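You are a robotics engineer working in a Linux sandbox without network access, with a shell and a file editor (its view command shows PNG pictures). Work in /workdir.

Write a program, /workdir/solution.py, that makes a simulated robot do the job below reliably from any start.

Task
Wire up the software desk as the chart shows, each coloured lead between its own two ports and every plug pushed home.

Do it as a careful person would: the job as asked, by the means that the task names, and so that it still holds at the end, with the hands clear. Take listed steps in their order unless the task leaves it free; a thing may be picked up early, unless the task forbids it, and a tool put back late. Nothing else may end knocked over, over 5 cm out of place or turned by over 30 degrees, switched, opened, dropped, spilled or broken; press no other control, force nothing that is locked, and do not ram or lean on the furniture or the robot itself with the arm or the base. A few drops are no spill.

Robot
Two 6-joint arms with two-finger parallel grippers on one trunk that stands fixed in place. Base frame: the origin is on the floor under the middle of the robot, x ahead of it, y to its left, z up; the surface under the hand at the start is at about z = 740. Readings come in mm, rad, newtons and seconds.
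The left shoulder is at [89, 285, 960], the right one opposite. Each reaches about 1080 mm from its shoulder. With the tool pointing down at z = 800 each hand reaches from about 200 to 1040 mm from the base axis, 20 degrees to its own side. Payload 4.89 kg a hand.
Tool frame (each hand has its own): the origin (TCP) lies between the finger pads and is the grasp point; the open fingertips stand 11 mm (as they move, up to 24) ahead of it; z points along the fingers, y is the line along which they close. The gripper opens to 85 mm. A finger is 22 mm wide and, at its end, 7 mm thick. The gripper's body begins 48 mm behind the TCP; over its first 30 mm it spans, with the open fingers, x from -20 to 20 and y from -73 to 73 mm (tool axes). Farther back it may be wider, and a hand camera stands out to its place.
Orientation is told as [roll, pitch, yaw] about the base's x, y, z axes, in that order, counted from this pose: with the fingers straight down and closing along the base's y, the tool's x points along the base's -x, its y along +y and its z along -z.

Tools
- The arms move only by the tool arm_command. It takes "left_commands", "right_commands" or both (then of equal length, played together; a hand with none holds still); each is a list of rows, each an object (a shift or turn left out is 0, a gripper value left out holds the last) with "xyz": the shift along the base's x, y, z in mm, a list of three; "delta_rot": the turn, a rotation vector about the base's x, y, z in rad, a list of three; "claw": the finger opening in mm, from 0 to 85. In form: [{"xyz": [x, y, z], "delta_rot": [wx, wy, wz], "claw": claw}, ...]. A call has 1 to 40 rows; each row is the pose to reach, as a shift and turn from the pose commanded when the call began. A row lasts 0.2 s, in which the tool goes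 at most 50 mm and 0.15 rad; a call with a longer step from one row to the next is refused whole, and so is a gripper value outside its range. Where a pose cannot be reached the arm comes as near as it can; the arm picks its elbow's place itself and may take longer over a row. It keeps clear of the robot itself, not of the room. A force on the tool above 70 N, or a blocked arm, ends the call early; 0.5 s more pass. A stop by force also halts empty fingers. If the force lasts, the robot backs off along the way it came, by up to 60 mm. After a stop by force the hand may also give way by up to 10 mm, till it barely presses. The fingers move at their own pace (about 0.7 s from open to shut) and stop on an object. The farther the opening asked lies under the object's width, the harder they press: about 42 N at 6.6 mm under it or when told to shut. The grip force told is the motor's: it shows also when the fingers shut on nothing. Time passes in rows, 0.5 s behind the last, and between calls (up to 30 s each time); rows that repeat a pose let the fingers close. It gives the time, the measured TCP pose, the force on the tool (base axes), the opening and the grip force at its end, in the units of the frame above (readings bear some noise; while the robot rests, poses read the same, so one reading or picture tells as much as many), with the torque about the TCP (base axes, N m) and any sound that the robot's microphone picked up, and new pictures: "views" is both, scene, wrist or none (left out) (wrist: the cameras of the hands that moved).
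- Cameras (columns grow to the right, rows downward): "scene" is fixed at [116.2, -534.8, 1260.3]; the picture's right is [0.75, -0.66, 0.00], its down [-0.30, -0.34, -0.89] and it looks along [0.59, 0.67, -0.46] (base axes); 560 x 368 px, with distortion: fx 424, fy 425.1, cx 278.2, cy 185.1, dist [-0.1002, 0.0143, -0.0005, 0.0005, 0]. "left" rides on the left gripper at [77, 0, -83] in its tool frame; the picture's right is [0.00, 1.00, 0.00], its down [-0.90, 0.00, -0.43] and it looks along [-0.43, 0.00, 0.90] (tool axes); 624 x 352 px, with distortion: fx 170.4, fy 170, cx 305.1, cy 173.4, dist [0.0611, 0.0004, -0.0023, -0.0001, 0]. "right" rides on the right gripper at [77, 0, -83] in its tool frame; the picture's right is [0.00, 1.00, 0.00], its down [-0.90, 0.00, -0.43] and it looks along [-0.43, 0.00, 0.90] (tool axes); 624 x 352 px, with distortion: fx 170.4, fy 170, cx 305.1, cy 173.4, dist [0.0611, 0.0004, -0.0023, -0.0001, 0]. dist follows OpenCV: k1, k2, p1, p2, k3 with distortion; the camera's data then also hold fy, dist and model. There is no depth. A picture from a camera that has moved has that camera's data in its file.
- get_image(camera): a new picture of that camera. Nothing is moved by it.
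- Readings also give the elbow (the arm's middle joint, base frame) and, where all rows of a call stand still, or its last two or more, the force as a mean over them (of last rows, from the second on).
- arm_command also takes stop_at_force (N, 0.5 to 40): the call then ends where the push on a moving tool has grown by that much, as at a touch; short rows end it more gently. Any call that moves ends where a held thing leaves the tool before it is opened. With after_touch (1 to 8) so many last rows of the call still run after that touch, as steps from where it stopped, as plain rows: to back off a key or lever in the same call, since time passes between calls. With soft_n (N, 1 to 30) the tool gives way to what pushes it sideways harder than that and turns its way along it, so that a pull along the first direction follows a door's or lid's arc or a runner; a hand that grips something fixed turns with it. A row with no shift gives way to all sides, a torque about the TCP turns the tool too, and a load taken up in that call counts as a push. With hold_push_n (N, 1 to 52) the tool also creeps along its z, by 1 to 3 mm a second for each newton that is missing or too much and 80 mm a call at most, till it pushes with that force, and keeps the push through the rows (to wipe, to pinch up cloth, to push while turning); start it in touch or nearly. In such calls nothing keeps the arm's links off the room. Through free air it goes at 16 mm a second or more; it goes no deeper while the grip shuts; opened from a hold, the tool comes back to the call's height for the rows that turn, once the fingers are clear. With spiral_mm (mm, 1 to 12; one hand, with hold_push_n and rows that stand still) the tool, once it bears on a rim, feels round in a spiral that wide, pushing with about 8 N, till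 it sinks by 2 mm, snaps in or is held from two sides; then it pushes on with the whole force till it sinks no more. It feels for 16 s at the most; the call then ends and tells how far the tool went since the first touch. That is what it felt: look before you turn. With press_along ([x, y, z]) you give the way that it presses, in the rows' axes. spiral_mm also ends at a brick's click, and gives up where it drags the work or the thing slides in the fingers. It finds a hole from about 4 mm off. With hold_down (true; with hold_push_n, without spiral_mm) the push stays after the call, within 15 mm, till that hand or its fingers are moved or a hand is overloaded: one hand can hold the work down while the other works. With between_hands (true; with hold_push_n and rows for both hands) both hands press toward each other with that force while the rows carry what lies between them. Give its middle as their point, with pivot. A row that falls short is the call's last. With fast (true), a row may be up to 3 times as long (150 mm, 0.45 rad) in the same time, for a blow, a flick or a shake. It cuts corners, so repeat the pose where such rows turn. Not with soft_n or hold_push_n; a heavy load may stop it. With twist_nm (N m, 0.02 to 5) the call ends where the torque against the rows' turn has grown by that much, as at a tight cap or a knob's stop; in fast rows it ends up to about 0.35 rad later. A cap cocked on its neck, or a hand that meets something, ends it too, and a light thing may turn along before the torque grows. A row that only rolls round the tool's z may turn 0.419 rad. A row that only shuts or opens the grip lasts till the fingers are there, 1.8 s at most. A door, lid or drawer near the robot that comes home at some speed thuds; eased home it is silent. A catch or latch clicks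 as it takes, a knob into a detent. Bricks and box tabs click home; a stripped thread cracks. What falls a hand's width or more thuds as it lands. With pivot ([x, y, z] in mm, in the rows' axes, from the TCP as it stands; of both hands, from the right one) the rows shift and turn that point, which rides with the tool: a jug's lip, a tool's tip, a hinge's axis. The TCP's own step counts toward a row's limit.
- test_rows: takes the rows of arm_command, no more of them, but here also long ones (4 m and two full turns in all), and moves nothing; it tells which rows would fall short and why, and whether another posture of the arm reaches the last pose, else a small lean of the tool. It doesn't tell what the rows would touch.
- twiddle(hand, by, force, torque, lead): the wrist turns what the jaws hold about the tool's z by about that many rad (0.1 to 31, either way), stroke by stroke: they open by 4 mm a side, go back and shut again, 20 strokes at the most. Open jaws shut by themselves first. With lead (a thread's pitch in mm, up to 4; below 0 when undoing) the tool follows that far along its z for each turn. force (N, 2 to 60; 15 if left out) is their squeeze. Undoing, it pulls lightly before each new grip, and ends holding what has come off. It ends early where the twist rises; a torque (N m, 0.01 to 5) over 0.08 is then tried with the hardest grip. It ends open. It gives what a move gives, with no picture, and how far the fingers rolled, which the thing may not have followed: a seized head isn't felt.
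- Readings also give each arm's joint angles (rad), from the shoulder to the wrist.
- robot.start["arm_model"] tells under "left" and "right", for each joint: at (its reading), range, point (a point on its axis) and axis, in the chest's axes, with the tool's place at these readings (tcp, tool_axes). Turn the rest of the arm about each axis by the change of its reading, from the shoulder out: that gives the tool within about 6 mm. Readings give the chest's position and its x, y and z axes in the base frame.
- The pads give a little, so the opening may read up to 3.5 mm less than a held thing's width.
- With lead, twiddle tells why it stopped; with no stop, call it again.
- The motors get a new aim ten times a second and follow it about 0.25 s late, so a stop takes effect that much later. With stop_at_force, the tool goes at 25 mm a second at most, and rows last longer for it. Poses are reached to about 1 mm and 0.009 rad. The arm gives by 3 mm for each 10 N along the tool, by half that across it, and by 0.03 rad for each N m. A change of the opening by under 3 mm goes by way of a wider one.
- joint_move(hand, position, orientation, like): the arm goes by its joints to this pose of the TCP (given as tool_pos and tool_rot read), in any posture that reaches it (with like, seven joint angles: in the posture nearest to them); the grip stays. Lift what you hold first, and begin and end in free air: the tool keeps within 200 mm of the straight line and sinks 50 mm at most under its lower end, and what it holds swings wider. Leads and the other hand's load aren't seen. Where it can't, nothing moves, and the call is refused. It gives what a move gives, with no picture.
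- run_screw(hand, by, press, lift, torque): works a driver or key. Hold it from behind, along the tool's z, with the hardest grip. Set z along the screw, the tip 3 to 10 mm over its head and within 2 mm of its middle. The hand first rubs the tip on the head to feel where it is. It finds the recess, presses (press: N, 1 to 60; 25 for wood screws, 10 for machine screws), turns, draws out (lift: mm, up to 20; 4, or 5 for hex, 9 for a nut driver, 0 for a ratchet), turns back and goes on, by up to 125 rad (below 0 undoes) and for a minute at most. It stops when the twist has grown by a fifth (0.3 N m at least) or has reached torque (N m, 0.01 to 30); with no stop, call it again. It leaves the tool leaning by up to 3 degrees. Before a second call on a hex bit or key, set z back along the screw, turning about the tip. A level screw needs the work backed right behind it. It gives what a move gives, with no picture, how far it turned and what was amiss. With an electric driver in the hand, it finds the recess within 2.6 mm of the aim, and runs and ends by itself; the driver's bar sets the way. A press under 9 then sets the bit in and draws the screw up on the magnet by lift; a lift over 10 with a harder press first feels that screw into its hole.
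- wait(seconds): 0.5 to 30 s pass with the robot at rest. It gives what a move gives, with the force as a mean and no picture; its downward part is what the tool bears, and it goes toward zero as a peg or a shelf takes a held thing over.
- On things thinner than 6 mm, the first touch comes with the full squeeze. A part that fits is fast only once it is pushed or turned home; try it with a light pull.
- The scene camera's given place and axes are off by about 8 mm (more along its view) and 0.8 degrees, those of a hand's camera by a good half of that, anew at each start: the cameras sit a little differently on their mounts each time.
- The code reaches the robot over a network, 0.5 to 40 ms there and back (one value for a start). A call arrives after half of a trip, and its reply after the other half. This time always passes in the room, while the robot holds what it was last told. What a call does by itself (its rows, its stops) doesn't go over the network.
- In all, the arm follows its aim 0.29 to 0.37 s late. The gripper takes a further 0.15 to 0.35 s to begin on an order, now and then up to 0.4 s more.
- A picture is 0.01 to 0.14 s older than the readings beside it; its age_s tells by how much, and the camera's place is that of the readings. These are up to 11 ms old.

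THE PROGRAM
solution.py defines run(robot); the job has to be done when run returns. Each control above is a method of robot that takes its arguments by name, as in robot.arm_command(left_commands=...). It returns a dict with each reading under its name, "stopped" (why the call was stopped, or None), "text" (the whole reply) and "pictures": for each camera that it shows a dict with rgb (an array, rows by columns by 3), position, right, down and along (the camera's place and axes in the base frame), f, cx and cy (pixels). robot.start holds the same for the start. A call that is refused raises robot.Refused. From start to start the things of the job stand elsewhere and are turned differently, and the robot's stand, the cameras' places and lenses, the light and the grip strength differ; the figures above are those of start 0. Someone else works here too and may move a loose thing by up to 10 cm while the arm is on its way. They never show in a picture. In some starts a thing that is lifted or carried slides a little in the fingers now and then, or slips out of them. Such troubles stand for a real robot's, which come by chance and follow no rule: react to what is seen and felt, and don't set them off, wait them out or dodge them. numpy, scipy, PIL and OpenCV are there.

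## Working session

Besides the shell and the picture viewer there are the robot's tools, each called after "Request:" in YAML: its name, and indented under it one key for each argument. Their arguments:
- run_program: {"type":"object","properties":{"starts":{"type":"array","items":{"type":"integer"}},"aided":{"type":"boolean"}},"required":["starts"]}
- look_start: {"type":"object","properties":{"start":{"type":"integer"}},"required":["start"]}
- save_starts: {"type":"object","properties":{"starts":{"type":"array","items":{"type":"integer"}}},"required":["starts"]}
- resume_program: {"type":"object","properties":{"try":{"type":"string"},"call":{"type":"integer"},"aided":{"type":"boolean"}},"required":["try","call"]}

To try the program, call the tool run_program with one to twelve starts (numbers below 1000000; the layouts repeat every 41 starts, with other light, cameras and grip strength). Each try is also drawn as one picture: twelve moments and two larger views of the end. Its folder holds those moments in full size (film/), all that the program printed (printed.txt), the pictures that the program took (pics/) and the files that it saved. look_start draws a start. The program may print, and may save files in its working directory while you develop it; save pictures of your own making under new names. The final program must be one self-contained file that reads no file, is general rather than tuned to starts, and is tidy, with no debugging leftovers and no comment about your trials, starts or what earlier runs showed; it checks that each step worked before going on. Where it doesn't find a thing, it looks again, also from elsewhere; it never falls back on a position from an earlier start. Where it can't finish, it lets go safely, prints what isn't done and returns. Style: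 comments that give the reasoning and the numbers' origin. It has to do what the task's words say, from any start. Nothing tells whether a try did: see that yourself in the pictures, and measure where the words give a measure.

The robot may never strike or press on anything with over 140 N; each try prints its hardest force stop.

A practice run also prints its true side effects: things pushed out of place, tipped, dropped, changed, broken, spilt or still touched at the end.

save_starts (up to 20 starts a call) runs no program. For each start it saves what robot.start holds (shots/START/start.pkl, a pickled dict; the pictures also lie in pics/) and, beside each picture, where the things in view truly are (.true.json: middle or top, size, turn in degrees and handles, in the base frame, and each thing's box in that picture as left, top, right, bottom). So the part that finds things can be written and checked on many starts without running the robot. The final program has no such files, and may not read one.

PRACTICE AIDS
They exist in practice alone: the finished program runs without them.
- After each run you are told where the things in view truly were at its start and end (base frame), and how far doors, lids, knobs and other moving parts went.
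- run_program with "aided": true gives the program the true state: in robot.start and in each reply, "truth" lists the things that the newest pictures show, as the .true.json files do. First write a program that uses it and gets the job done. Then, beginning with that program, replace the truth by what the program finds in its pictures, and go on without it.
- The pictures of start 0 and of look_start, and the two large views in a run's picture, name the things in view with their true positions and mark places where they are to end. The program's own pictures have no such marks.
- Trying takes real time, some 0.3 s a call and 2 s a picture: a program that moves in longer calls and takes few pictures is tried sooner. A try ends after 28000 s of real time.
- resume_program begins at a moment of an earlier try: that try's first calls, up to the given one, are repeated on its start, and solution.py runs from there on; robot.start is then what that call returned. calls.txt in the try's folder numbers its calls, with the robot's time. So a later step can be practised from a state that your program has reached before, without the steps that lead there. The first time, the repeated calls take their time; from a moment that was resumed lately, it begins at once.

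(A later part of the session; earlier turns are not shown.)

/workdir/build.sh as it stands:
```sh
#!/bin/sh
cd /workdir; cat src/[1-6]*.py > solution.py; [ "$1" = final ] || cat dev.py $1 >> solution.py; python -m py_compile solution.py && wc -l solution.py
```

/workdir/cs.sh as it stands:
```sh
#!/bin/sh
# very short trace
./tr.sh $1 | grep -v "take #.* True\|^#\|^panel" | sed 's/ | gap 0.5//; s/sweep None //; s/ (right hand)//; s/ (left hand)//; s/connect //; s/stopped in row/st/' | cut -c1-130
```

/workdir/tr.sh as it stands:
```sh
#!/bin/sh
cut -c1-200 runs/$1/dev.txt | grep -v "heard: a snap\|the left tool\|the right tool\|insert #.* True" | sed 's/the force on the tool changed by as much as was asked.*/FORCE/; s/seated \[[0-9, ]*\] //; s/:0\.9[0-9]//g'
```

```bash
cd /workdir && ./cs.sh 026_start66 | cut -c1-150; ./cs.sh 026_start131 | cut -c1-150
```

```text
  1 black left (21,151,5) yaw 5 back 19.5 tilt 10 sw 0 open 20 cost 0.5
  8 blue right (333,92,6) yaw 0 back 16.5 tilt 15 sw 0 open 24 cost 1.1
  4 blue left (280,35,6) yaw 20 back 16.5 tilt 21 sw 0 open 24 cost 1.0
     #71 st 10: FORCE
     #77 st 10: FORCE
     #83 st 11: FORCE
  PART 9 (390,167,24) None
  11 white right (396,176,4) yaw -16 back 28.5 tilt 10 sw 0 open 22 cost 8.2
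The white plug for hub 2: it no longer lay where it was seen.
  0 red left (95,75,5) yaw 30 back 16.5 tilt 15 sw -10 open 23 cost 8.8
  2 red left (131,43,5) yaw 27 back 19.5 tilt 15 sw 0 open 20 cost 0.5
  5 green left (124,73,9) yaw -15 DIP15| gap 0.5 sweep [  1. -12.] back 16.5 tilt 5 sw 0 open 19 cost 8.9
     #138 st 8: FORCE
The green plug for tester AUDIO: the fingers closed on 0.2 mm.
     #152 st 10: FORCE
     #158 st 12: FORCE
     #165 st 11: FORCE
  PART 11 (389,166,24) None
  11 white right (409,180,4) yaw -21 back 16.5 tilt 10 sw 0 open 26 cost 1.3
  INJ bent 11 12 6
  INJ forget 11
     #195 st 3: FORCE
     #197 st 8: FORCE
  PRESS 11 None
  9 white right (381,137,3) yaw 66 back 16.5 tilt 10 sw 0 open 22 cost 2.1
  TOW 6 (211,130,24) (168,164,31) None
  ASIDE for 6: 5 green left (105,72,6) yaw -10 DIP6| gap 0.5 sweep [ 3. 17.] back 22.5 tilt 5 sw 0 open 19 cost 14.7
The green plug for tester AUDIO: the fingers closed on 0.0 mm.
     #254 st 11: FORCE
  PART 5 (139,96,24) None
  5 green left (109,66,5) yaw -14 sweep [ 6. 21.] back 16.5 tilt 15 sw 0 open 19 cost 9.8
     #274 st 3: FORCE
     #276 st 3: FORCE
The green plug for tester AUDIO: the fingers closed on 0.0 mm.
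  5 green right (131,70,4) yaw -14 sweep [  2. -17.] back 19.5 tilt 15 sw 0 open 19 cost 8.7
  6 green right (280,88,4) yaw -35 back 16.5 tilt 15 sw 0 open 19 cost 1.2
  7 yellow right (537,190,5) yaw -1 sweep [20. -9.] back 19.5 tilt 15 sw 0 open 16 cost 12.3
  10 yellow right (581,184,4) yaw -62 back 19.5 tilt 10 sw 0 open 26 cost 1.1
  TOW 3 (116,139,24) (43,105,31) None
  3 black left (86,95,5) yaw -69 back 19.5 tilt 10 sw 0 open 20 cost 0.5
  lean 0:1/-1 1:1/-0 2:1/-1 3:-0/1 4:2/0 5:-0/-1 6:-2/-0 7:1/-1 8:-2/-0 9:1/-2 10:-1/1 11:0/-5 askew [11]
     #397 st 2: FORCE
     #399 st 3: FORCE
  PRESS 11 None
  lean 0:2/0 1:1/0 2:0/-0 3:-0/0 4:2/-1 5:-1/-1 6:-2/0 7:1/-1 8:-2/-1 9:1/0 10:-1/2 11:-2/2 askew []
All twelve plugs are home.
SUMMARY seated 12 tries {3: 2, 5: 5, 6: 2, 9: 2, 11: 5} tows 5 pops 0 clock 1416 real 2225 cpu 367
  3 black left (37,130,5) yaw 12 back 19.5 tilt 10 sw 0 open 20 cost 0.5
  INJ forget 3
     #35 st 6: FORCE
  PRESS 3 None
  8 blue right (364,109,6) yaw -31 back 16.5 tilt 15 sw 0 open 24 cost 1.1
  7 yellow left (539,87,5) yaw 7 back 19.5 tilt 15 sw 0 open 20 cost 1.1
  INJ bent 7 12 6
  ASIDE for 11: 9 white right (448,63,5) yaw -4 back 16.5 tilt 15 sw 0 open 22 cost 2.9
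  10 yellow right (563,88,4) yaw -47 back 16.5 tilt 10 sw 0 open 26 cost 1.1
  4 blue left (309,48,6) yaw 32 back 16.5 tilt 21 sw 0 open 24 cost 1.2
  ASIDE for 6: 5 green left (221,86,4) yaw -13 sweep [ 15. -24.] back 16.5 tilt 10 sw 0 open 19 cost 10.1
     #134 heard: pop
  0 red left (142,129,5) yaw -8 back 22.5 tilt 15 sw 0 open 20 cost 0.8
  INJ bent 0 12 6
  6 green left (253,138,4) yaw -3 back 19.5 tilt 10 sw 0 open 19 cost 1.5
  2 red left (183,132,5) yaw -39 back 22.5 tilt 15 sw 0 open 20 cost 0.9
    insert #199 False past home [-23.6   1.3 -11.4] w 9.9
     #202 st 12: FORCE
The red plug for tester +: it did not snap home.
  11 white right (492,69,7) yaw -5 back 19.5 tilt 10 sw 0 open 26 cost 1.6
  TOW 9 (438,74,24) (481,142,31) None
  2 red left (173,146,8) yaw -43 DIP4| gap 0.5 back 19.5 tilt 5 sw 0 open 20 cost 0.7
  1 black left (-64,78,5) yaw 54 back 19.5 tilt 10 sw 0 open 20 cost 0.8
  4 blue left (193,129,7) yaw 43 DIP-4| gap 0.5 back 22.5 tilt 21 sw 0 open 24 cost 7.8
     #282 st 7: FORCE
     #284 st 3: FORCE
  5 green left (184,102,4) yaw 45 back 16.5 tilt 10 sw 0 open 19 cost 2.4
  INJ bent 5 12 6
  9 white right (424,61,6) yaw 21 back 22.5 tilt 15 sw 0 open 22 cost 3.2
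  INJ bent 9 12 6
  lean 0:1/0 1:2/1 2:-0/-1 3:0/-0 4:1/0 5:2/-2 6:0/-0 7:3/-2 8:-4/-0 9:4/-9 10:1/-0 11:-1/-2 askew [9]
     #339 st 3: FORCE
     #341 st 5: FORCE
  PRESS 9 None
  lean 0:1/-1 1:2/1 2:0/-1 3:1/-1 4:2/-1 5:2/-2 6:0/-0 7:3/-2 8:-4/-1 9:1/1 10:1/-0 11:-2/1 askew [8]
     #355 st 6: FORCE
  PRESS 8 None
  lean 0:1/1 1:1/1 2:-0/-1 3:-0/-1 4:2/-1 5:2/-2 6:0/-1 7:3/-2 8:-2/1 9:1/1 10:1/0 11:-2/1 askew []
All twelve plugs are home.
SUMMARY seated 12 tries {2: 2, 3: 2, 4: 2, 8: 2, 5: 2, 9: 4} tows 1 pops 1 clock 1363 real 2198 cpu 314
```

```bash
cd /workdir && sed -n 200,410p src/4_plan.py; ./build.sh final; python -m pyflakes solution.py 2>&1 | head; grep -n -i "start [0-9]\|trial\b\|run [0-9]\|debug\|TODO" solution.py
```

```text
    sweeping = sweeping_grasp(obstacles, cables, port, side) if direct.cost > 6 else None
    return sweeping if sweeping and sweeping.cost < direct.cost else direct


def way_from_under(obstacles, plug, grasp):
    """How far a grasped plug must be drawn back before it can rise without taking anything along on its front."""
    pushed_forward = grasp.sweep is not None and grasp.sweep @ plug.ahead < -3
    cleared = grasp.sweep is not None and not pushed_forward
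    along, across, up = plug.local(np.concatenate([obstacles.fixed] + [obstacles.cables_near(plug)] * (not cleared)))
    pads, end = plug.length / 2 - grasp.back + PAD, plug.length / 2 + plug.tip
    over = (abs(across) < plug.width / 2 + 2) & (up > 2) & (along > pads - 2 * PAD * pushed_forward) & (along < end + 2)
    return end + 5 - max(pads, along[over].min()) if over.sum() > 2 else 0.0


def expected_cable(panel, ends):
    """The course of a lead between two (u, out): two legs of 152 mm that meet in a bend of 22 mm radius."""
    left, right = sorted(ends)
    middle, half = (left[0] + right[0]) / 2, (right[0] - left[0]) / 2
    bend = (left[1] + right[1]) / 2 + np.sqrt(max(152 ** 2 - (half - 22) ** 2, 0))
    corners = np.array([left, (middle - 22, bend), (middle, bend + 25), (middle + 22, bend), right])
    u, out = (np.interp(np.linspace(0, 4, 100), range(5), values) for values in corners.T)
    return panel.point(u, out, 15)


def closing_in(obstacles, end, plug):
    """How far the plug for the port end moves sideways toward this plug when it is seated."""
    start, u = (obstacles.panel.local(each.middle)[0] for each in (obstacles.loose[end], plug))
    return (PORT_U[end] - start) * np.sign(u - start)


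def under_ports(u, out, ports):
    """How surely (0 to 1) plugs in these ports keep the gripper from a plug at this place.

    A seated plug stands out by 42 mm with its sleeve, at a height where the gripper is 2 x 27 mm wide.
    """
    return ramp(abs(u - PORT_U[list(ports)]).min(initial=np.inf), 42, 30) * ramp(out, 68, 48)


def burial(obstacles, end, plug):
    """How surely seating the plug for the port end leaves this one under a seated plug.

    Leads are stiff: the other end comes along toward the devices by up to half the way, unless the
    two are drawn apart, and the plugs of a crossed lead by about a quarter.
    """
    u, out, _ = obstacles.panel.local(plug.middle)
    drawn_in = max(obstacles.panel.local(obstacles.loose[end].middle)[1] - 16, 0)
    if COLOUR_AT[end] == plug.colour:
        share = 0.1 + 0.45 * ramp(closing_in(obstacles, end, plug), -130, 0)
    else:
        share = 0.25 * obstacles.crossing(COLOUR_AT[end], plug.colour)
    return under_ports(u, out - share * drawn_in, obstacles.seated | {end} if share else {end})


def hindrance(obstacles, colour, newly_seated, plug):
    """What the lead of this colour is expected to cost a loose plug, once newly_seated of its ends are in."""
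    panel, loose = obstacles.panel, obstacles.loose
    out = panel.local(plug.middle)[1]
    cost = sum(14 * burial(obstacles, end, plug) for end in newly_seated)  # it has to be moved away first
    if colour == plug.colour:
        for end in newly_seated:
            # One end moved toward the other shoves it along; moved away, it only swings it.
            toward = closing_in(obstacles, end, plug)
            cost += 10 * ramp(toward, -20, 40) + 2 * ramp(out, 70, 40) * ramp(-toward, 0, 100)
        return cost
    plugged = [end for end in CHART[colour] if end in newly_seated or end in obstacles.seated]
    if newly_seated:
        ends = [(PORT_U[end], 40.0) if end in plugged or end not in loose
                else panel.local(loose[end].point(-25))[:2] for end in CHART[colour]]
        points, doubt = expected_cable(panel, ends), 4 + 0.08 * out  # friction leaves the bend 20 mm off or so
    else:
        points, doubt = obstacles.cables[colour], 0.0
    miss = distance_to(plug.point([-8, 0, 8]), points).min() - plug.width / 2
    spread = np.hypot(6, doubt)
    cost += (14 if plugged else 4) * (6 / spread) ** 0.7 * np.exp(-0.5 * (max(miss, 0) / spread) ** 2)
    # A lead that is taken from under another hooks round it, and its other end is thrown about.
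    own = obstacles.cables[plug.colour]
    near = own[np.linalg.norm(own - plug.middle, axis=1) < 140]
    cost += 4 * bool(plugged) * ramp(distance_to(near, points).min(initial=np.inf), 20, 5)
    if obstacles.crossing(colour, plug.colour):  # dragged along, two loose plugs are often pushed together
        travel = sum(np.linalg.norm(panel.port(end) - loose[end].middle) for end in newly_seated)
        cost += travel * (0.03 if all(end in loose for end in CHART[plug.colour]) else 0.01)
    return cost


def next_port(obstacles, costs_now):
    """The port to begin with in the order that lets the leads hinder each other least."""
    loose, hinders = frozenset(obstacles.loose), lru_cache(maxsize=None)(partial(hindrance, obstacles))

    def beginning_with(port, waiting):
        done, plug = loose - waiting, obstacles.loose[port]
        cost = sum(hinders(colour, done.intersection(CHART[colour]), plug) for colour in CHART)
        return cost + cheapest(waiting - {port})

    @lru_cache(maxsize=None)
    def cheapest(waiting):
        return min((beginning_with(port, waiting) for port in waiting), default=0.0)

    return min(costs_now, key=lambda port: costs_now[port] + beginning_with(port, loose))


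def crowding(obstacles, port, plug):
    """The cost of leaving the plug for port at this place. It wants 25 mm of bare desk round it, off the ports."""
    u, out, _ = obstacles.panel.local(plug.middle)
    if not (DESK_U[0] + 10 < u < DESK_U[1] - 10 and out < DESK_OUT - 30):
        return IMPOSSIBLE
    others = np.concatenate([obstacles.other_leads(plug.colour), obstacles.solids_near(plug.middle, port)])
    room = distance_to(plug.point([-10, 0, 15]), others).min()
    places = plug.middle, obstacles.panel.port(port)
    too_far = min(max(overreach(side, place, 0) for place in places) for side in SIDES)
    return (10 * ramp(room - plug.width / 2, 25, 3) + 30 * ramp(out, 85, 45) + 10 * ramp(out, 200, DESK_OUT - 30)
            + 10 * ramp(too_far, 30, 150) + 10 * ramp(abs(plug.yaw), WRIST - 0.5, WRIST))


def free_place(obstacles, port, plug, next_in=None):
    """A place close by where a held plug can be laid down in the open, also once the port next_in has its plug."""
    turn = 0.0
    if abs(plug.yaw) > WRIST:  # a quarter turn, the way that straightens its cable
        trail = follow_cable(plug, obstacles.cables[plug.colour], 200)
        turn = np.copysign(np.pi / 2, trail[-1][1] - plug.yaw)
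    other, = set(CHART[plug.colour]) - {port}
    other_end = obstacles.loose[other].middle if other in obstacles.loose else obstacles.panel.port(other)

    def cost(place):
        apart = (place.middle - other_end) @ obstacles.panel.along * np.sign(port - other)  # below 0: a crossed lead
        later = 0.0 if next_in is None else hindrance(obstacles, COLOUR_AT[next_in], {next_in}, place)
        return (crowding(obstacles, port, place) + later + 20 * ramp(apart, 45, 0)
                + 0.06 * np.linalg.norm(place.middle - plug.middle))

    ways = product((0, 25, 50, 75, 100), np.radians(np.arange(0, 360, 30)))
    return min((plug.moved(way * heading(yaw), turn) for way, yaw in ways), key=cost)


def folded(yaw):
    """Of a heading and its opposite, the one toward the devices. It keeps the hand's camera away from them."""
    return (yaw + np.pi / 2) % np.pi - np.pi / 2


def pinches(obstacles, port, side, tried):
    """The places to pinch the cable of a loose plug, best first, as (cost, spot, heading, way to the plug)."""
    panel, plug = obstacles.panel, obstacles.loose[port]
    own, others = obstacles.cables[plug.colour], obstacles.other_leads(plug.colour)
    found, length, last = [], 0.0, plug.middle
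    for spot, yaw in follow_cable(plug, own, 135):  # farther along, the rest of the lead leaves no room to tow
        length, last = length + np.linalg.norm(spot - last), spot
        pose = fingers_at(panel, spot, folded(yaw), 0.0, LOW_GAP)
        strand = (abs((own - spot) @ heading(yaw + np.pi / 2)) < 5.5) & (own[:, 2] < spot[2] + 10)
        cables = np.concatenate([own[~strand], others])
        cost = (obstacles.solid_cost(obstacles.solids_near(spot, port), pose, PINCH_OPENING)
                + obstacles.cable_cost(cables, pose, PINCH_OPENING, LOW_GAP, CABLE)
                + 0.4 * max(0, overreach(side, spot, 0)) + 0.02 * length
                + sum(8 * ramp(np.linalg.norm(spot - place), 25, 10) for place in tried))
        if length > plug.length / 2 + SLEEVE + PAD:
            found.append((cost, spot, yaw, length))
    return sorted(found, key=lambda pinch: pinch[0])


def best_tow(obstacles, port, side, tried):
    """Where to pinch the cable of an awkward plug, and where to draw it so that the plug comes into the open.

    Returns the cost and the tool poses of both. The plug trails after the fingers on its length of cable.
    """
    panel, plug = obstacles.panel, obstacles.loose[port]
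    others = obstacles.other_leads(plug.colour)
    anchors = [panel.port(end) for end in CHART[plug.colour] if end in obstacles.seated]
    best = IMPOSSIBLE, None, None
    for pinch_cost, spot, yaw, length in pinches(obstacles, port, side, tried)[:8]:
        for way, turn in product((35, 55, 80, 105), np.radians(np.arange(-112.5, 113, 22.5))):
            goal = spot - way * heading(yaw + turn)
            towed_yaw = np.arctan2(*(plug.middle - goal)[1::-1])
            reach = min(np.linalg.norm(plug.middle - spot), np.linalg.norm(plug.middle - goal))
            towed = Plug(plug.colour, plug.kind, goal + reach * heading(towed_yaw), towed_yaw)
            taut = any(length + np.linalg.norm(goal - anchor) > LEAD - 50 for anchor in anchors)
            u, out, _ = panel.local(goal)
            on_desk = DESK_U[0] < u < DESK_U[1] and out < DESK_OUT - 50
            if taut or not on_desk or np.linalg.norm(towed.middle - plug.middle) < 20:
                continue
            # Ploughing through a lead that arches over the desk draws it tight against the fingers.
            ploughed = (distance_to(others, np.linspace(spot, goal, 8)[2:]) < PAD) & (panel.local(others)[2] > TOW_GAP)
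            cost = (pinch_cost + 0.02 * way + 0.6 * crowding(obstacles, port, towed)
                    + 0.4 * max(0, overreach(side, goal, 0)) + min(8, 0.1 * ploughed.sum()))
            if not anchors:  # the rest of the lead is pushed ahead, and shall not go over the desk's edge
                cost += 2 + 6 * ramp(out, 170, DESK_OUT - 50)
            if cost < best[0]:
                goal_yaw = np.clip(folded(yaw) + folded(towed_yaw - yaw), -WRIST, WRIST)
                pose = fingers_at(panel, goal, goal_yaw, 0.0, TOW_GAP)
                cost += obstacles.solid_cost(obstacles.solids_near(goal, port), pose, 2 * PINCH_OPENING)
                pinch = fingers_at(panel, spot, folded(yaw), 0.0, LOW_GAP)
                best = min(best, (cost, pinch, pose), key=lambda tow: tow[0])
    return best


def best_parting(obstacles, port, tried):
    """Where to set the shut fingertips to part a plug from another that lies along it: the cost and the pose."""
    panel, plug = obstacles.panel, obstacles.loose[port]
    best = IMPOSSIBLE, None
    for other, behind in product(obstacles.loose.values(), (0, 6, 12)):
        along, across, _ = plug.local(other.middle)
        crack = abs(across) - (plug.width + other.width) / 2
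        if other is plug or other.fit < LEAST_FIT or abs(along) > plug.length or crack > FINGER + 3:
            continue
        spot = plug.point(along / 2 - behind, np.sign(across) * (plug.width + crack) / 2)
        pose = fingers_at(panel, spot, folded(plug.yaw + folded(other.yaw - plug.yaw) / 2), 0.0, LOW_GAP)
        cost = (0.1 * behind + obstacles.solid_cost(obstacles.fixed, pose, PARTING)
                + obstacles.cable_cost(obstacles.other_leads(plug.colour), pose, 0, plug.height, plug.height)
                + sum(3 * (np.linalg.norm(spot - place) < 15) for place in tried))
        best = min(best, (cost, pose), key=lambda parting: parting[0])
    return best


1663 solution.py
python3.13: No module named pyflakes
282:            trial, errors = Panel(*x[:4]), dict(zip(SIDES, x[4:].reshape(-1, 6)))
283:            pixels = [(view.mount(errors[view.side]).project(trial.point(u, 0, PORT_HEIGHT)) - seen).ravel()
459:                trial = plug.moved(change[:3], *change[3:])
460:                priors = 0.7 * (trial.lowest() - start.lowest()), (trial.dip - start.dip) / self.dip_spread
461:                return np.append(samples[:, 7] * (self.drawn(samples, trial) - samples[:, 6]), priors)
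```

```bash
cd /workdir && cp -r src old/src_027 && cp solution.py old/solution_027.py && tail -12 solution.py && md5sum solution.py
```

```text
        missing = [f"{COLOUR_AT[port]} to {PORTS[port][0]}" for port in sorted(set(COLOUR_AT) - self.latched)]
        print("Not done: " + ", ".join(missing) + "." if missing else "All twelve plugs are home.")


def run(robot):
    job = Job(robot)
    try:
        job.wire_up()
    except robot.Refused as refusal:
        print(f"The robot refused a move: {refusal}")
        job.let_go()
    job.finish()
d6cde120dc961da6c2a9d7dd7adb0d6d  solution.py
```

Request:
run_program:
  starts: [30,31,32,33,34,35,36,37,38,39,40]
  aided: false

```text
start 30: the program ran to its end; ended at 830 s after 209 calls; force stops 0; side effects: none; picture: runs/027_start30/film.png
truly, at the start (base frame, mm): red patch lead middle [601.0, 110.0, 744.0]; red banana plug middle [712.0, 155.0, 745.0], turned -118.0 degrees; red banana plug middle [692.0, 116.0, 745.0], turned -118.0 degrees; black patch lead middle [498.0, 103.0, 742.0]; black banana plug middle [614.0, 150.0, 745.0], turned -78.0 degrees; black banana plug middle [623.0, 107.0, 745.0], turned -78.0 degrees; blue patch lead middle [514.0, -52.0, 743.0]; blue network plug middle [638.0, -48.0, 745.0], turned -98.0 degrees; blue network plug middle [631.0, -92.0, 745.0], turned -98.0 degrees; green patch lead middle [560.0, 39.0, 742.0]; green audio plug middle [683.0, 56.0, 744.0], turned -93.0 degrees; green audio plug middle [681.0, 12.0, 744.0], turned -93.0 degrees; yellow patch lead middle [634.0, -328.0, 742.0]; yellow barrel plug middle [750.0, -292.0, 745.0], turned -84.0 degrees; yellow usb plug middle [755.0, -336.0, 744.0], turned -84.0 degrees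; white patch lead middle [603.0, -195.0, 742.0]
truly, at the end (base frame, mm): red patch lead middle [683.0, 127.0, 758.0]; red banana plug middle [772.0, 237.0, 772.0], turned -90.0 degrees; red banana plug middle [772.0, 123.0, 772.0], turned -90.0 degrees; black patch lead middle [652.0, 139.0, 755.0]; black banana plug middle [772.0, 191.0, 772.0], turned -90.0 degrees; black banana plug middle [772.0, 79.0, 772.0], turned -90.0 degrees; blue patch lead middle [665.0, -73.0, 756.0]; blue network plug middle [773.0, 35.0, 772.0], turned -90.0 degrees; blue network plug middle [773.0, -180.0, 772.0], turned -90.0 degrees; green patch lead middle [653.0, -44.0, 757.0]; green audio plug middle [774.0, -9.0, 772.0], turned -90.0 degrees; green audio plug middle [774.0, -71.0, 772.0], turned -90.0 degrees; yellow patch lead middle [663.0, -221.0, 757.0]; yellow barrel plug middle [771.0, -115.0, 772.0], turned -90.0 degrees; yellow usb plug middle [771.0, -293.0, 772.0], turned -90.0 degrees; white patch lead middle [658.0, -269.0, 756.0]
All twelve plugs are home.

start 31: the program ran to its end; ended at 808 s after 212 calls; force stops 0; side effects: none; picture: runs/027_start31/film.png
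truly, at the start (base frame, mm): red patch lead middle [650.0, 128.0, 743.0]; red banana plug middle [771.0, 97.0, 745.0], turned -111.0 degrees; red banana plug middle [754.0, 57.0, 745.0], turned -115.0 degrees; black patch lead middle [619.0, 154.0, 745.0]; black banana plug middle [725.0, 223.0, 745.0], turned -66.0 degrees; black banana plug middle [740.0, 183.0, 745.0], turned -64.0 degrees; blue patch lead middle [657.0, -70.0, 743.0]; blue network plug middle [780.0, -56.0, 745.0], turned -93.0 degrees; blue network plug middle [777.0, -100.0, 745.0], turned -93.0 degrees; green patch lead middle [739.0, 76.0, 743.0]; green audio plug middle [860.0, 50.0, 744.0], turned -110.0 degrees; green audio plug middle [844.0, 9.0, 744.0], turned -111.0 degrees; yellow patch lead middle [731.0, -356.0, 742.0]; yellow barrel plug middle [838.0, -302.0, 745.0], turned -69.0 degrees; yellow usb plug middle [853.0, -343.0, 744.0], turned -69.0 degrees; white patch lead middle [728.0, -237.0, 742.0]
truly, at the end (base frame, mm): red patch lead middle [752.0, 182.0, 757.0]; red banana plug middle [872.0, 237.0, 772.0], turned -90.0 degrees; red banana plug middle [872.0, 123.0, 772.0], turned -90.0 degrees; black patch lead middle [752.0, 135.0, 756.0]; black banana plug middle [872.0, 191.0, 772.0], turned -90.0 degrees; black banana plug middle [872.0, 79.0, 772.0], turned -90.0 degrees; blue patch lead middle [765.0, -73.0, 758.0]; blue network plug middle [873.0, 35.0, 772.0], turned -90.0 degrees; blue network plug middle [873.0, -179.0, 772.0], turned -90.0 degrees; green patch lead middle [753.0, -38.0, 756.0]; green audio plug middle [873.0, -9.0, 772.0], turned -90.0 degrees; green audio plug middle [874.0, -71.0, 772.0], turned -90.0 degrees; yellow patch lead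 middle [763.0, -221.0, 758.0]; yellow barrel plug middle [871.0, -115.0, 772.0], turned -90.0 degrees; yellow usb plug middle [871.0, -293.0, 772.0], turned -90.0 degrees; white patch lead middle [758.0, -269.0, 757.0]
All twelve plugs are home.

start 32: the program ran to its end; ended at 799 s after 196 calls; force stops 0; side effects: none; picture: runs/027_start32/film.png
truly, at the start (base frame, mm): red patch lead middle [674.0, 111.0, 743.0]; red banana plug middle [799.0, 95.0, 745.0], turned -107.0 degrees; red banana plug middle [785.0, 53.0, 745.0], turned -107.0 degrees; black patch lead middle [634.0, 238.0, 743.0]; black banana plug middle [760.0, 239.0, 745.0], turned -100.0 degrees; black banana plug middle [752.0, 195.0, 745.0], turned -100.0 degrees; blue patch lead middle [632.0, -133.0, 743.0]; blue network plug middle [745.0, -83.0, 745.0], turned -77.0 degrees; blue network plug middle [756.0, -126.0, 745.0], turned -77.0 degrees; green patch lead middle [720.0, -55.0, 742.0]; green audio plug middle [826.0, 7.0, 744.0], turned -68.0 degrees; green audio plug middle [843.0, -34.0, 744.0], turned -68.0 degrees; yellow patch lead middle [609.0, -227.0, 742.0]; yellow barrel plug middle [730.0, -227.0, 745.0], turned -100.0 degrees; yellow usb plug middle [722.0, -270.0, 744.0], turned -100.0 degrees; white patch lead middle [689.0, -254.0, 744.0]
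truly, at the end (base frame, mm): red patch lead middle [752.0, 181.0, 757.0]; red banana plug middle [872.0, 237.0, 772.0], turned -90.0 degrees; red banana plug middle [872.0, 123.0, 772.0], turned -90.0 degrees; black patch lead middle [752.0, 133.0, 756.0]; black banana plug middle [873.0, 191.0, 772.0], turned -90.0 degrees; black banana plug middle [872.0, 79.0, 772.0], turned -90.0 degrees; blue patch lead middle [764.0, -73.0, 760.0]; blue network plug middle [873.0, 35.0, 772.0], turned -89.0 degrees; blue network plug middle [873.0, -180.0, 772.0], turned -90.0 degrees; green patch lead middle [753.0, -38.0, 756.0]; green audio plug middle [873.0, -9.0, 772.0], turned -90.0 degrees; green audio plug middle [874.0, -71.0, 772.0], turned -90.0 degrees; yellow patch lead middle [760.0, -205.0, 757.0]; yellow barrel plug middle [871.0, -115.0, 772.0], turned -90.0 degrees; yellow usb plug middle [870.0, -293.0, 772.0], turned -90.0 degrees; white patch lead middle [756.0, -279.0, 757.0]
All twelve plugs are home.

start 33: the program ran to its end; ended at 3414 s after 1063 calls; force stops 0; side effects: none; picture: runs/027_start33/film.png
truly, at the start (base frame, mm): red patch lead middle [681.0, 238.0, 743.0]; red banana plug middle [804.0, 233.0, 745.0], turned -98.0 degrees; red banana plug middle [798.0, 189.0, 745.0], turned -98.0 degrees; black patch lead middle [654.0, 430.0, 743.0]; black banana plug middle [777.0, 396.0, 745.0], turned -121.0 degrees; black banana plug middle [755.0, 359.0, 745.0], turned -121.0 degrees; blue patch lead middle [658.0, 114.0, 743.0]; blue network plug middle [779.0, 92.0, 745.0], turned -111.0 degrees; blue network plug middle [764.0, 51.0, 745.0], turned -111.0 degrees; green patch lead middle [611.0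, 199.0, 742.0]; green audio plug middle [735.0, 194.0, 744.0], turned -103.0 degrees; green audio plug middle [726.0, 151.0, 744.0], turned -103.0 degrees; yellow patch lead middle [678.0, -120.0, 742.0]; yellow barrel plug middle [801.0, -106.0, 745.0], turned -102.0 degrees; yellow usb plug middle [792.0, -149.0, 744.0], turned -102.0 degrees; white patch lead middle [596.0, -27.0, 742.0]
truly, at the end (base frame, mm): red patch lead middle [705.0, 317.0, 755.0]; red banana plug middle [822.0, 387.0, 772.0], turned -90.0 degrees; red banana plug middle [822.0, 273.0, 772.0], turned -90.0 degrees; black patch lead middle [703.0, 297.0, 757.0]; black banana plug middle [822.0, 341.0, 772.0], turned -90.0 degrees; black banana plug middle [822.0, 229.0, 772.0], turned -90.0 degrees; blue patch lead middle [717.0, 83.0, 754.0]; blue network plug middle [823.0, 185.0, 772.0], turned -90.0 degrees; blue network plug middle [822.0, -30.0, 772.0], turned -91.0 degrees; green patch lead middle [703.0, 104.0, 756.0]; green audio plug middle [823.0, 141.0, 772.0], turned -90.0 degrees; green audio plug middle [824.0, 79.0, 772.0], turned -90.0 degrees; yellow patch lead middle [713.0, -74.0, 759.0]; yellow barrel plug middle [820.0, 35.0, 772.0], turned -90.0 degrees; yellow usb plug middle [820.0, -143.0, 772.0], turned -90.0 degrees; white patch lead middle [687.0, -109.0, 755.0]
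The red plug for tester +: it slipped from the fingers.
The white plug for flasher POWER: it did not snap home.
Not done: white to flasher POWER.

start 34: the program ran to its end; ended at 757 s after 214 calls; force stops 0; side effects: none; picture: runs/027_start34/film.png
truly, at the start (base frame, mm): red patch lead middle [602.0, 146.0, 743.0]; red banana plug middle [723.0, 177.0, 745.0], turned -86.0 degrees; red banana plug middle [727.0, 133.0, 745.0], turned -86.0 degrees; black patch lead middle [678.0, 213.0, 743.0]; black banana plug middle [802.0, 229.0, 745.0], turned -92.0 degrees; black banana plug middle [800.0, 185.0, 745.0], turned -92.0 degrees; blue patch lead middle [649.0, -99.0, 744.0]; blue network plug middle [764.0, -50.0, 745.0], turned -77.0 degrees; blue network plug middle [770.0, -92.0, 746.0], turned -76.0 degrees; green patch lead middle [636.0, 28.0, 742.0]; green audio plug middle [758.0, 50.0, 744.0], turned -90.0 degrees; green audio plug middle [758.0, 6.0, 744.0], turned -90.0 degrees; yellow patch lead middle [634.0, -235.0, 742.0]; yellow barrel plug middle [746.0, -282.0, 745.0], turned -124.0 degrees; yellow usb plug middle [722.0, -319.0, 744.0], turned -124.0 degrees; white patch lead middle [636.0, -118.0, 744.0]
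truly, at the end (base frame, mm): red patch lead middle [703.0, 223.0, 758.0]; red banana plug middle [822.0, 287.0, 772.0], turned -90.0 degrees; red banana plug middle [822.0, 173.0, 772.0], turned -90.0 degrees; black patch lead middle [705.0, 203.0, 756.0]; black banana plug middle [822.0, 241.0, 772.0], turned -90.0 degrees; black banana plug middle [822.0, 129.0, 772.0], turned -90.0 degrees; blue patch lead middle [715.0, -22.0, 759.0]; blue network plug middle [823.0, 85.0, 772.0], turned -90.0 degrees; blue network plug middle [823.0, -130.0, 772.0], turned -90.0 degrees; green patch lead middle [703.0, 11.0, 756.0]; green audio plug middle [823.0, 41.0, 772.0], turned -90.0 degrees; green audio plug middle [823.0, -21.0, 772.0], turned -90.0 degrees; yellow patch lead middle [711.0, -162.0, 758.0]; yellow barrel plug middle [821.0, -65.0, 772.0], turned -90.0 degrees; yellow usb plug middle [820.0, -243.0, 772.0], turned -90.0 degrees; white patch lead middle [717.0, -195.0, 758.0]
The black plug for tester -: it no longer lay where it was seen.
All twelve plugs are home.

start 35: the program ran to its end; ended at 828 s after 217 calls; force stops 0; side effects: none; picture: runs/027_start35/film.png
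truly, at the start (base frame, mm): red patch lead middle [657.0, 102.0, 743.0]; red banana plug middle [783.0, 100.0, 745.0], turned -101.0 degrees; red banana plug middle [774.0, 57.0, 745.0], turned -101.0 degrees; black patch lead middle [720.0, 253.0, 743.0]; black banana plug middle [845.0, 266.0, 745.0], turned -94.0 degrees; black banana plug middle [842.0, 222.0, 745.0], turned -94.0 degrees; blue patch lead middle [658.0, -125.0, 744.0]; blue network plug middle [774.0, -78.0, 745.0], turned -78.0 degrees; blue network plug middle [781.0, -122.0, 745.0], turned -82.0 degrees; green patch lead middle [717.0, -85.0, 742.0]; green audio plug middle [840.0, -65.0, 744.0], turned -92.0 degrees; green audio plug middle [838.0, -109.0, 744.0], turned -92.0 degrees; yellow patch lead middle [670.0, -296.0, 742.0]; yellow barrel plug middle [790.0, -276.0, 745.0], turned -91.0 degrees; yellow usb plug middle [789.0, -320.0, 744.0], turned -91.0 degrees; white patch lead middle [734.0, -184.0, 742.0]
truly, at the end (base frame, mm): red patch lead middle [753.0, 173.0, 758.0]; red banana plug middle [872.0, 237.0, 772.0], turned -90.0 degrees; red banana plug middle [872.0, 123.0, 772.0], turned -90.0 degrees; black patch lead middle [755.0, 153.0, 756.0]; black banana plug middle [872.0, 191.0, 772.0], turned -90.0 degrees; black banana plug middle [872.0, 79.0, 772.0], turned -90.0 degrees; blue patch lead middle [765.0, -72.0, 756.0]; blue network plug middle [873.0, 35.0, 772.0], turned -90.0 degrees; blue network plug middle [873.0, -180.0, 772.0], turned -90.0 degrees; green patch lead middle [753.0, -43.0, 757.0]; green audio plug middle [873.0, -9.0, 772.0], turned -90.0 degrees; green audio plug middle [874.0, -71.0, 772.0], turned -90.0 degrees; yellow patch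 lead middle [760.0, -211.0, 757.0]; yellow barrel plug middle [871.0, -115.0, 772.0], turned -90.0 degrees; yellow usb plug middle [870.0, -293.0, 772.0], turned -90.0 degrees; white patch lead middle [771.0, -239.0, 757.0]
All twelve plugs are home.

start 36: the program ran to its end; ended at 761 s after 199 calls; force stops 0; side effects: none; picture: runs/027_start36/film.png
truly, at the start (base frame, mm): red patch lead middle [704.0, 94.0, 743.0]; red banana plug middle [818.0, 146.0, 745.0], turned -76.0 degrees; red banana plug middle [829.0, 103.0, 745.0], turned -76.0 degrees; black patch lead middle [605.0, 177.0, 743.0]; black banana plug middle [728.0, 202.0, 745.0], turned -88.0 degrees; black banana plug middle [729.0, 158.0, 745.0], turned -88.0 degrees; blue patch lead middle [702.0, -80.0, 743.0]; blue network plug middle [821.0, -114.0, 745.0], turned -117.0 degrees; blue network plug middle [801.0, -154.0, 745.0], turned -117.0 degrees; green patch lead middle [641.0, 5.0, 742.0]; green audio plug middle [763.0, 25.0, 744.0], turned -91.0 degrees; green audio plug middle [763.0, -19.0, 744.0], turned -91.0 degrees; yellow patch lead middle [676.0, -263.0, 742.0]; yellow barrel plug middle [789.0, -307.0, 745.0], turned -122.0 degrees; yellow usb plug middle [766.0, -344.0, 744.0], turned -122.0 degrees; white patch lead middle [745.0, -162.0, 742.0]
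truly, at the end (base frame, mm): red patch lead middle [753.0, 183.0, 787.0]; red banana plug middle [872.0, 237.0, 772.0], turned -90.0 degrees; red banana plug middle [872.0, 123.0, 772.0], turned -90.0 degrees; black patch lead middle [752.0, 137.0, 757.0]; black banana plug middle [872.0, 191.0, 772.0], turned -90.0 degrees; black banana plug middle [872.0, 79.0, 772.0], turned -90.0 degrees; blue patch lead middle [765.0, -73.0, 759.0]; blue network plug middle [873.0, 35.0, 772.0], turned -90.0 degrees; blue network plug middle [873.0, -180.0, 772.0], turned -90.0 degrees; green patch lead middle [753.0, -43.0, 756.0]; green audio plug middle [873.0, -9.0, 772.0], turned -90.0 degrees; green audio plug middle [873.0, -71.0, 772.0], turned -90.0 degrees; yellow patch lead middle [761.0, -212.0, 759.0]; yellow barrel plug middle [871.0, -115.0, 772.0], turned -90.0 degrees; yellow usb plug middle [870.0, -293.0, 773.0], turned -90.0 degrees; white patch lead middle [767.0, -245.0, 758.0]
All twelve plugs are home.

start 37: the program ran to its end; ended at 1073 s after 298 calls; force stops 0; side effects: none; picture: runs/027_start37/film.png
truly, at the start (base frame, mm): red patch lead middle [667.0, 210.0, 744.0]; red banana plug middle [758.0, 296.0, 745.0], turned -60.0 degrees; red banana plug middle [784.0, 258.0, 745.0], turned -57.0 degrees; black patch lead middle [683.0, 373.0, 743.0]; black banana plug middle [801.0, 416.0, 745.0], turned -80.0 degrees; black banana plug middle [809.0, 373.0, 745.0], turned -80.0 degrees; blue patch lead middle [705.0, -9.0, 743.0]; blue network plug middle [805.0, 63.0, 745.0], turned -65.0 degrees; blue network plug middle [824.0, 23.0, 745.0], turned -65.0 degrees; green patch lead middle [659.0, 199.0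, 744.0]; green audio plug middle [779.0, 166.0, 745.0], turned -115.0 degrees; green audio plug middle [760.0, 126.0, 744.0], turned -115.0 degrees; yellow patch lead middle [598.0, -89.0, 742.0]; yellow barrel plug middle [718.0, -68.0, 745.0], turned -91.0 degrees; yellow usb plug middle [718.0, -112.0, 744.0], turned -91.0 degrees; white patch lead middle [727.0, -126.0, 744.0]
truly, at the end (base frame, mm): red patch lead middle [795.0, 269.0, 760.0]; red banana plug middle [872.0, 387.0, 772.0], turned -90.0 degrees; red banana plug middle [872.0, 273.0, 772.0], turned -90.0 degrees; black patch lead middle [752.0, 285.0, 755.0]; black banana plug middle [872.0, 341.0, 772.0], turned -90.0 degrees; black banana plug middle [872.0, 229.0, 772.0], turned -90.0 degrees; blue patch lead middle [765.0, 78.0, 756.0]; blue network plug middle [873.0, 185.0, 772.0], turned -90.0 degrees; blue network plug middle [873.0, -30.0, 772.0], turned -90.0 degrees; green patch lead middle [799.0, 176.0, 760.0]; green audio plug middle [874.0, 141.0, 772.0], turned -90.0 degrees; green audio plug middle [872.0, 79.0, 772.0], turned -91.0 degrees; yellow patch lead middle [759.0, -53.0, 758.0]; yellow barrel plug middle [871.0, 35.0, 772.0], turned -90.0 degrees; yellow usb plug middle [871.0, -143.0, 772.0], turned -90.0 degrees; white patch lead middle [755.0, -130.0, 757.0]
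The green plug for tester AUDIO: the fingers closed on 11.5 mm.
The green plug for tester AUDIO: the fingers closed on 0.0 mm.
The green plug for tester AUDIO: it did not snap home.
The green plug for tester AUDIO: its lead caught as it was lifted.
All twelve plugs are home.

start 38: the program ran to its end; ended at 753 s after 201 calls; force stops 0; side effects: none; picture: runs/027_start38/film.png
truly, at the start (base frame, mm): red patch lead middle [619.0, 173.0, 743.0]; red banana plug middle [744.0, 168.0, 745.0], turned -102.0 degrees; red banana plug middle [735.0, 125.0, 745.0], turned -102.0 degrees; black patch lead middle [623.0, 310.0, 743.0]; black banana plug middle [740.0, 265.0, 745.0], turned -121.0 degrees; black banana plug middle [717.0, 227.0, 745.0], turned -121.0 degrees; blue patch lead middle [665.0, 1.0, 743.0]; blue network plug middle [780.0, -38.0, 745.0], turned -120.0 degrees; blue network plug middle [762.0, -78.0, 745.0], turned -119.0 degrees; green patch lead middle [625.0, 84.0, 742.0]; green audio plug middle [749.0, 51.0, 744.0], turned -111.0 degrees; green audio plug middle [721.0, 13.0, 744.0], turned -114.0 degrees; yellow patch lead middle [682.0, -229.0, 742.0]; yellow barrel plug middle [803.0, -216.0, 745.0], turned -94.0 degrees; yellow usb plug middle [799.0, -260.0, 744.0], turned -94.0 degrees; white patch lead middle [569.0, -179.0, 742.0]
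truly, at the end (base frame, mm): red patch lead middle [702.0, 224.0, 757.0]; red banana plug middle [822.0, 287.0, 772.0], turned -90.0 degrees; red banana plug middle [822.0, 173.0, 772.0], turned -90.0 degrees; black patch lead middle [706.0, 204.0, 757.0]; black banana plug middle [822.0, 241.0, 772.0], turned -90.0 degrees; black banana plug middle [822.0, 129.0, 772.0], turned -90.0 degrees; blue patch lead middle [715.0, -23.0, 757.0]; blue network plug middle [823.0, 85.0, 772.0], turned -90.0 degrees; blue network plug middle [823.0, -130.0, 772.0], turned -90.0 degrees; green patch lead middle [704.0, 21.0, 755.0]; green audio plug middle [823.0, 41.0, 772.0], turned -90.0 degrees; green audio plug middle [823.0, -21.0, 772.0], turned -90.0 degrees; yellow patch lead middle [720.0, -182.0, 758.0]; yellow barrel plug middle [821.0, -65.0, 772.0], turned -90.0 degrees; yellow usb plug middle [820.0, -243.0, 772.0], turned -90.0 degrees; white patch lead middle [706.0, -228.0, 756.0]
All twelve plugs are home.

start 39: the program ran to its end; ended at 1346 s after 369 calls; force stops 0; side effects: none; picture: runs/027_start39/film.png
truly, at the start (base frame, mm): red patch lead middle [713.0, 21.0, 743.0]; red banana plug middle [824.0, 79.0, 745.0], turned -72.0 degrees; red banana plug middle [837.0, 37.0, 745.0], turned -72.0 degrees; black patch lead middle [733.0, 123.0, 743.0]; black banana plug middle [818.0, 216.0, 745.0], turned -53.0 degrees; black banana plug middle [845.0, 181.0, 745.0], turned -53.0 degrees; blue patch lead middle [634.0, -50.0, 743.0]; blue network plug middle [757.0, -63.0, 745.0], turned -106.0 degrees; blue network plug middle [745.0, -105.0, 745.0], turned -106.0 degrees; green patch lead middle [642.0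, 22.0, 744.0]; green audio plug middle [764.0, 43.0, 745.0], turned -91.0 degrees; green audio plug middle [764.0, -1.0, 745.0], turned -90.0 degrees; yellow patch lead middle [641.0, -227.0, 744.0]; yellow barrel plug middle [753.0, -275.0, 745.0], turned -123.0 degrees; yellow usb plug middle [728.0, -311.0, 744.0], turned -123.0 degrees; white patch lead middle [717.0, -214.0, 742.0]
truly, at the end (base frame, mm): red patch lead middle [752.0, 181.0, 757.0]; red banana plug middle [872.0, 237.0, 772.0], turned -90.0 degrees; red banana plug middle [872.0, 123.0, 772.0], turned -90.0 degrees; black patch lead middle [754.0, 128.0, 756.0]; black banana plug middle [872.0, 191.0, 772.0], turned -90.0 degrees; black banana plug middle [872.0, 79.0, 772.0], turned -90.0 degrees; blue patch lead middle [765.0, -74.0, 757.0]; blue network plug middle [873.0, 35.0, 772.0], turned -90.0 degrees; blue network plug middle [873.0, -180.0, 772.0], turned -90.0 degrees; green patch lead middle [754.0, -29.0, 757.0]; green audio plug middle [873.0, -9.0, 772.0], turned -90.0 degrees; green audio plug middle [873.0, -71.0, 772.0], turned -90.0 degrees; yellow patch lead middle [761.0, -212.0, 758.0]; yellow barrel plug middle [871.0, -115.0, 772.0], turned -90.0 degrees; yellow usb plug middle [870.0, -293.0, 772.0], turned -90.0 degrees; white patch lead middle [768.0, -245.0, 757.0]
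The black plug for tester -: the fingers closed on 2.2 mm.
The yellow plug for hub 1: it no longer lay where it was seen.
The yellow plug for speaker 5V: the fingers closed on 0.1 mm.
All twelve plugs are home.

start 40: the program ran to its end; ended at 968 s after 248 calls; force stops 0; side effects: none; picture: runs/027_start40/film.png
truly, at the start (base frame, mm): red patch lead middle [634.0, 33.0, 743.0]; red banana plug middle [721.0, 124.0, 745.0], turned -55.0 degrees; red banana plug middle [747.0, 88.0, 745.0], turned -51.0 degrees; black patch lead middle [550.0, 192.0, 743.0]; black banana plug middle [661.0, 251.0, 745.0], turned -72.0 degrees; black banana plug middle [674.0, 209.0, 745.0], turned -72.0 degrees; blue patch lead middle [496.0, -61.0, 743.0]; blue network plug middle [619.0, -56.0, 745.0], turned -98.0 degrees; blue network plug middle [613.0, -99.0, 745.0], turned -98.0 degrees; green patch lead middle [553.0, -17.0, 743.0]; green audio plug middle [651.0, 24.0, 744.0], turned -52.0 degrees; green audio plug middle [678.0, -12.0, 744.0], turned -53.0 degrees; yellow patch lead middle [598.0, -207.0, 742.0]; yellow barrel plug middle [715.0, -174.0, 745.0], turned -85.0 degrees; yellow usb plug middle [719.0, -217.0, 744.0], turned -85.0 degrees; white patch lead middle [474.0, -176.0, 742.0]
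truly, at the end (base frame, mm): red patch lead middle [655.0, 162.0, 756.0]; red banana plug middle [772.0, 237.0, 772.0], turned -90.0 degrees; red banana plug middle [772.0, 123.0, 772.0], turned -90.0 degrees; black patch lead middle [653.0, 142.0, 757.0]; black banana plug middle [772.0, 191.0, 772.0], turned -90.0 degrees; black banana plug middle [772.0, 79.0, 772.0], turned -90.0 degrees; blue patch lead middle [665.0, -73.0, 758.0]; blue network plug middle [773.0, 35.0, 772.0], turned -90.0 degrees; blue network plug middle [773.0, -180.0, 772.0], turned -90.0 degrees; green patch lead middle [662.0, -7.0, 756.0]; green audio plug middle [773.0, -9.0, 772.0], turned -90.0 degrees; green audio plug middle [774.0, -71.0, 772.0], turned -90.0 degrees; yellow patch lead middle [660.0, -204.0, 756.0]; yellow barrel plug middle [771.0, -115.0, 772.0], turned -89.0 degrees; yellow usb plug middle [771.0, -293.0, 772.0], turned -90.0 degrees; white patch lead middle [658.0, -271.0, 759.0]
The white plug for flasher POWER: the fingers closed on 0.1 mm.
All twelve plugs are home.
```

```bash
cd /workdir && md5sum solution.py && ls runs | tail -15 && ls runs/027_start33 && cat runs/027_start33/printed.txt | head -40 && wc -l src/*.py
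```

```text
d6cde120dc961da6c2a9d7dd7adb0d6d  solution.py
026_start67
026_start68
026_start69
026_start70
027_start30
027_start31
027_start32
027_start33
027_start34
027_start35
027_start36
027_start37
027_start38
027_start39
027_start40
calls.txt
film
film.png
pics
printed.txt
solution.py
The red plug for tester +: it slipped from the fingers.
The white plug for flasher POWER: it did not snap home.
Not done: white to flasher POWER.
  103 src/1_facts.py
  190 src/2_panel.py
  369 src/3_leads.py
  408 src/4_plan.py
  122 src/5_robot.py
  471 src/6_job.py
 1663 total
```

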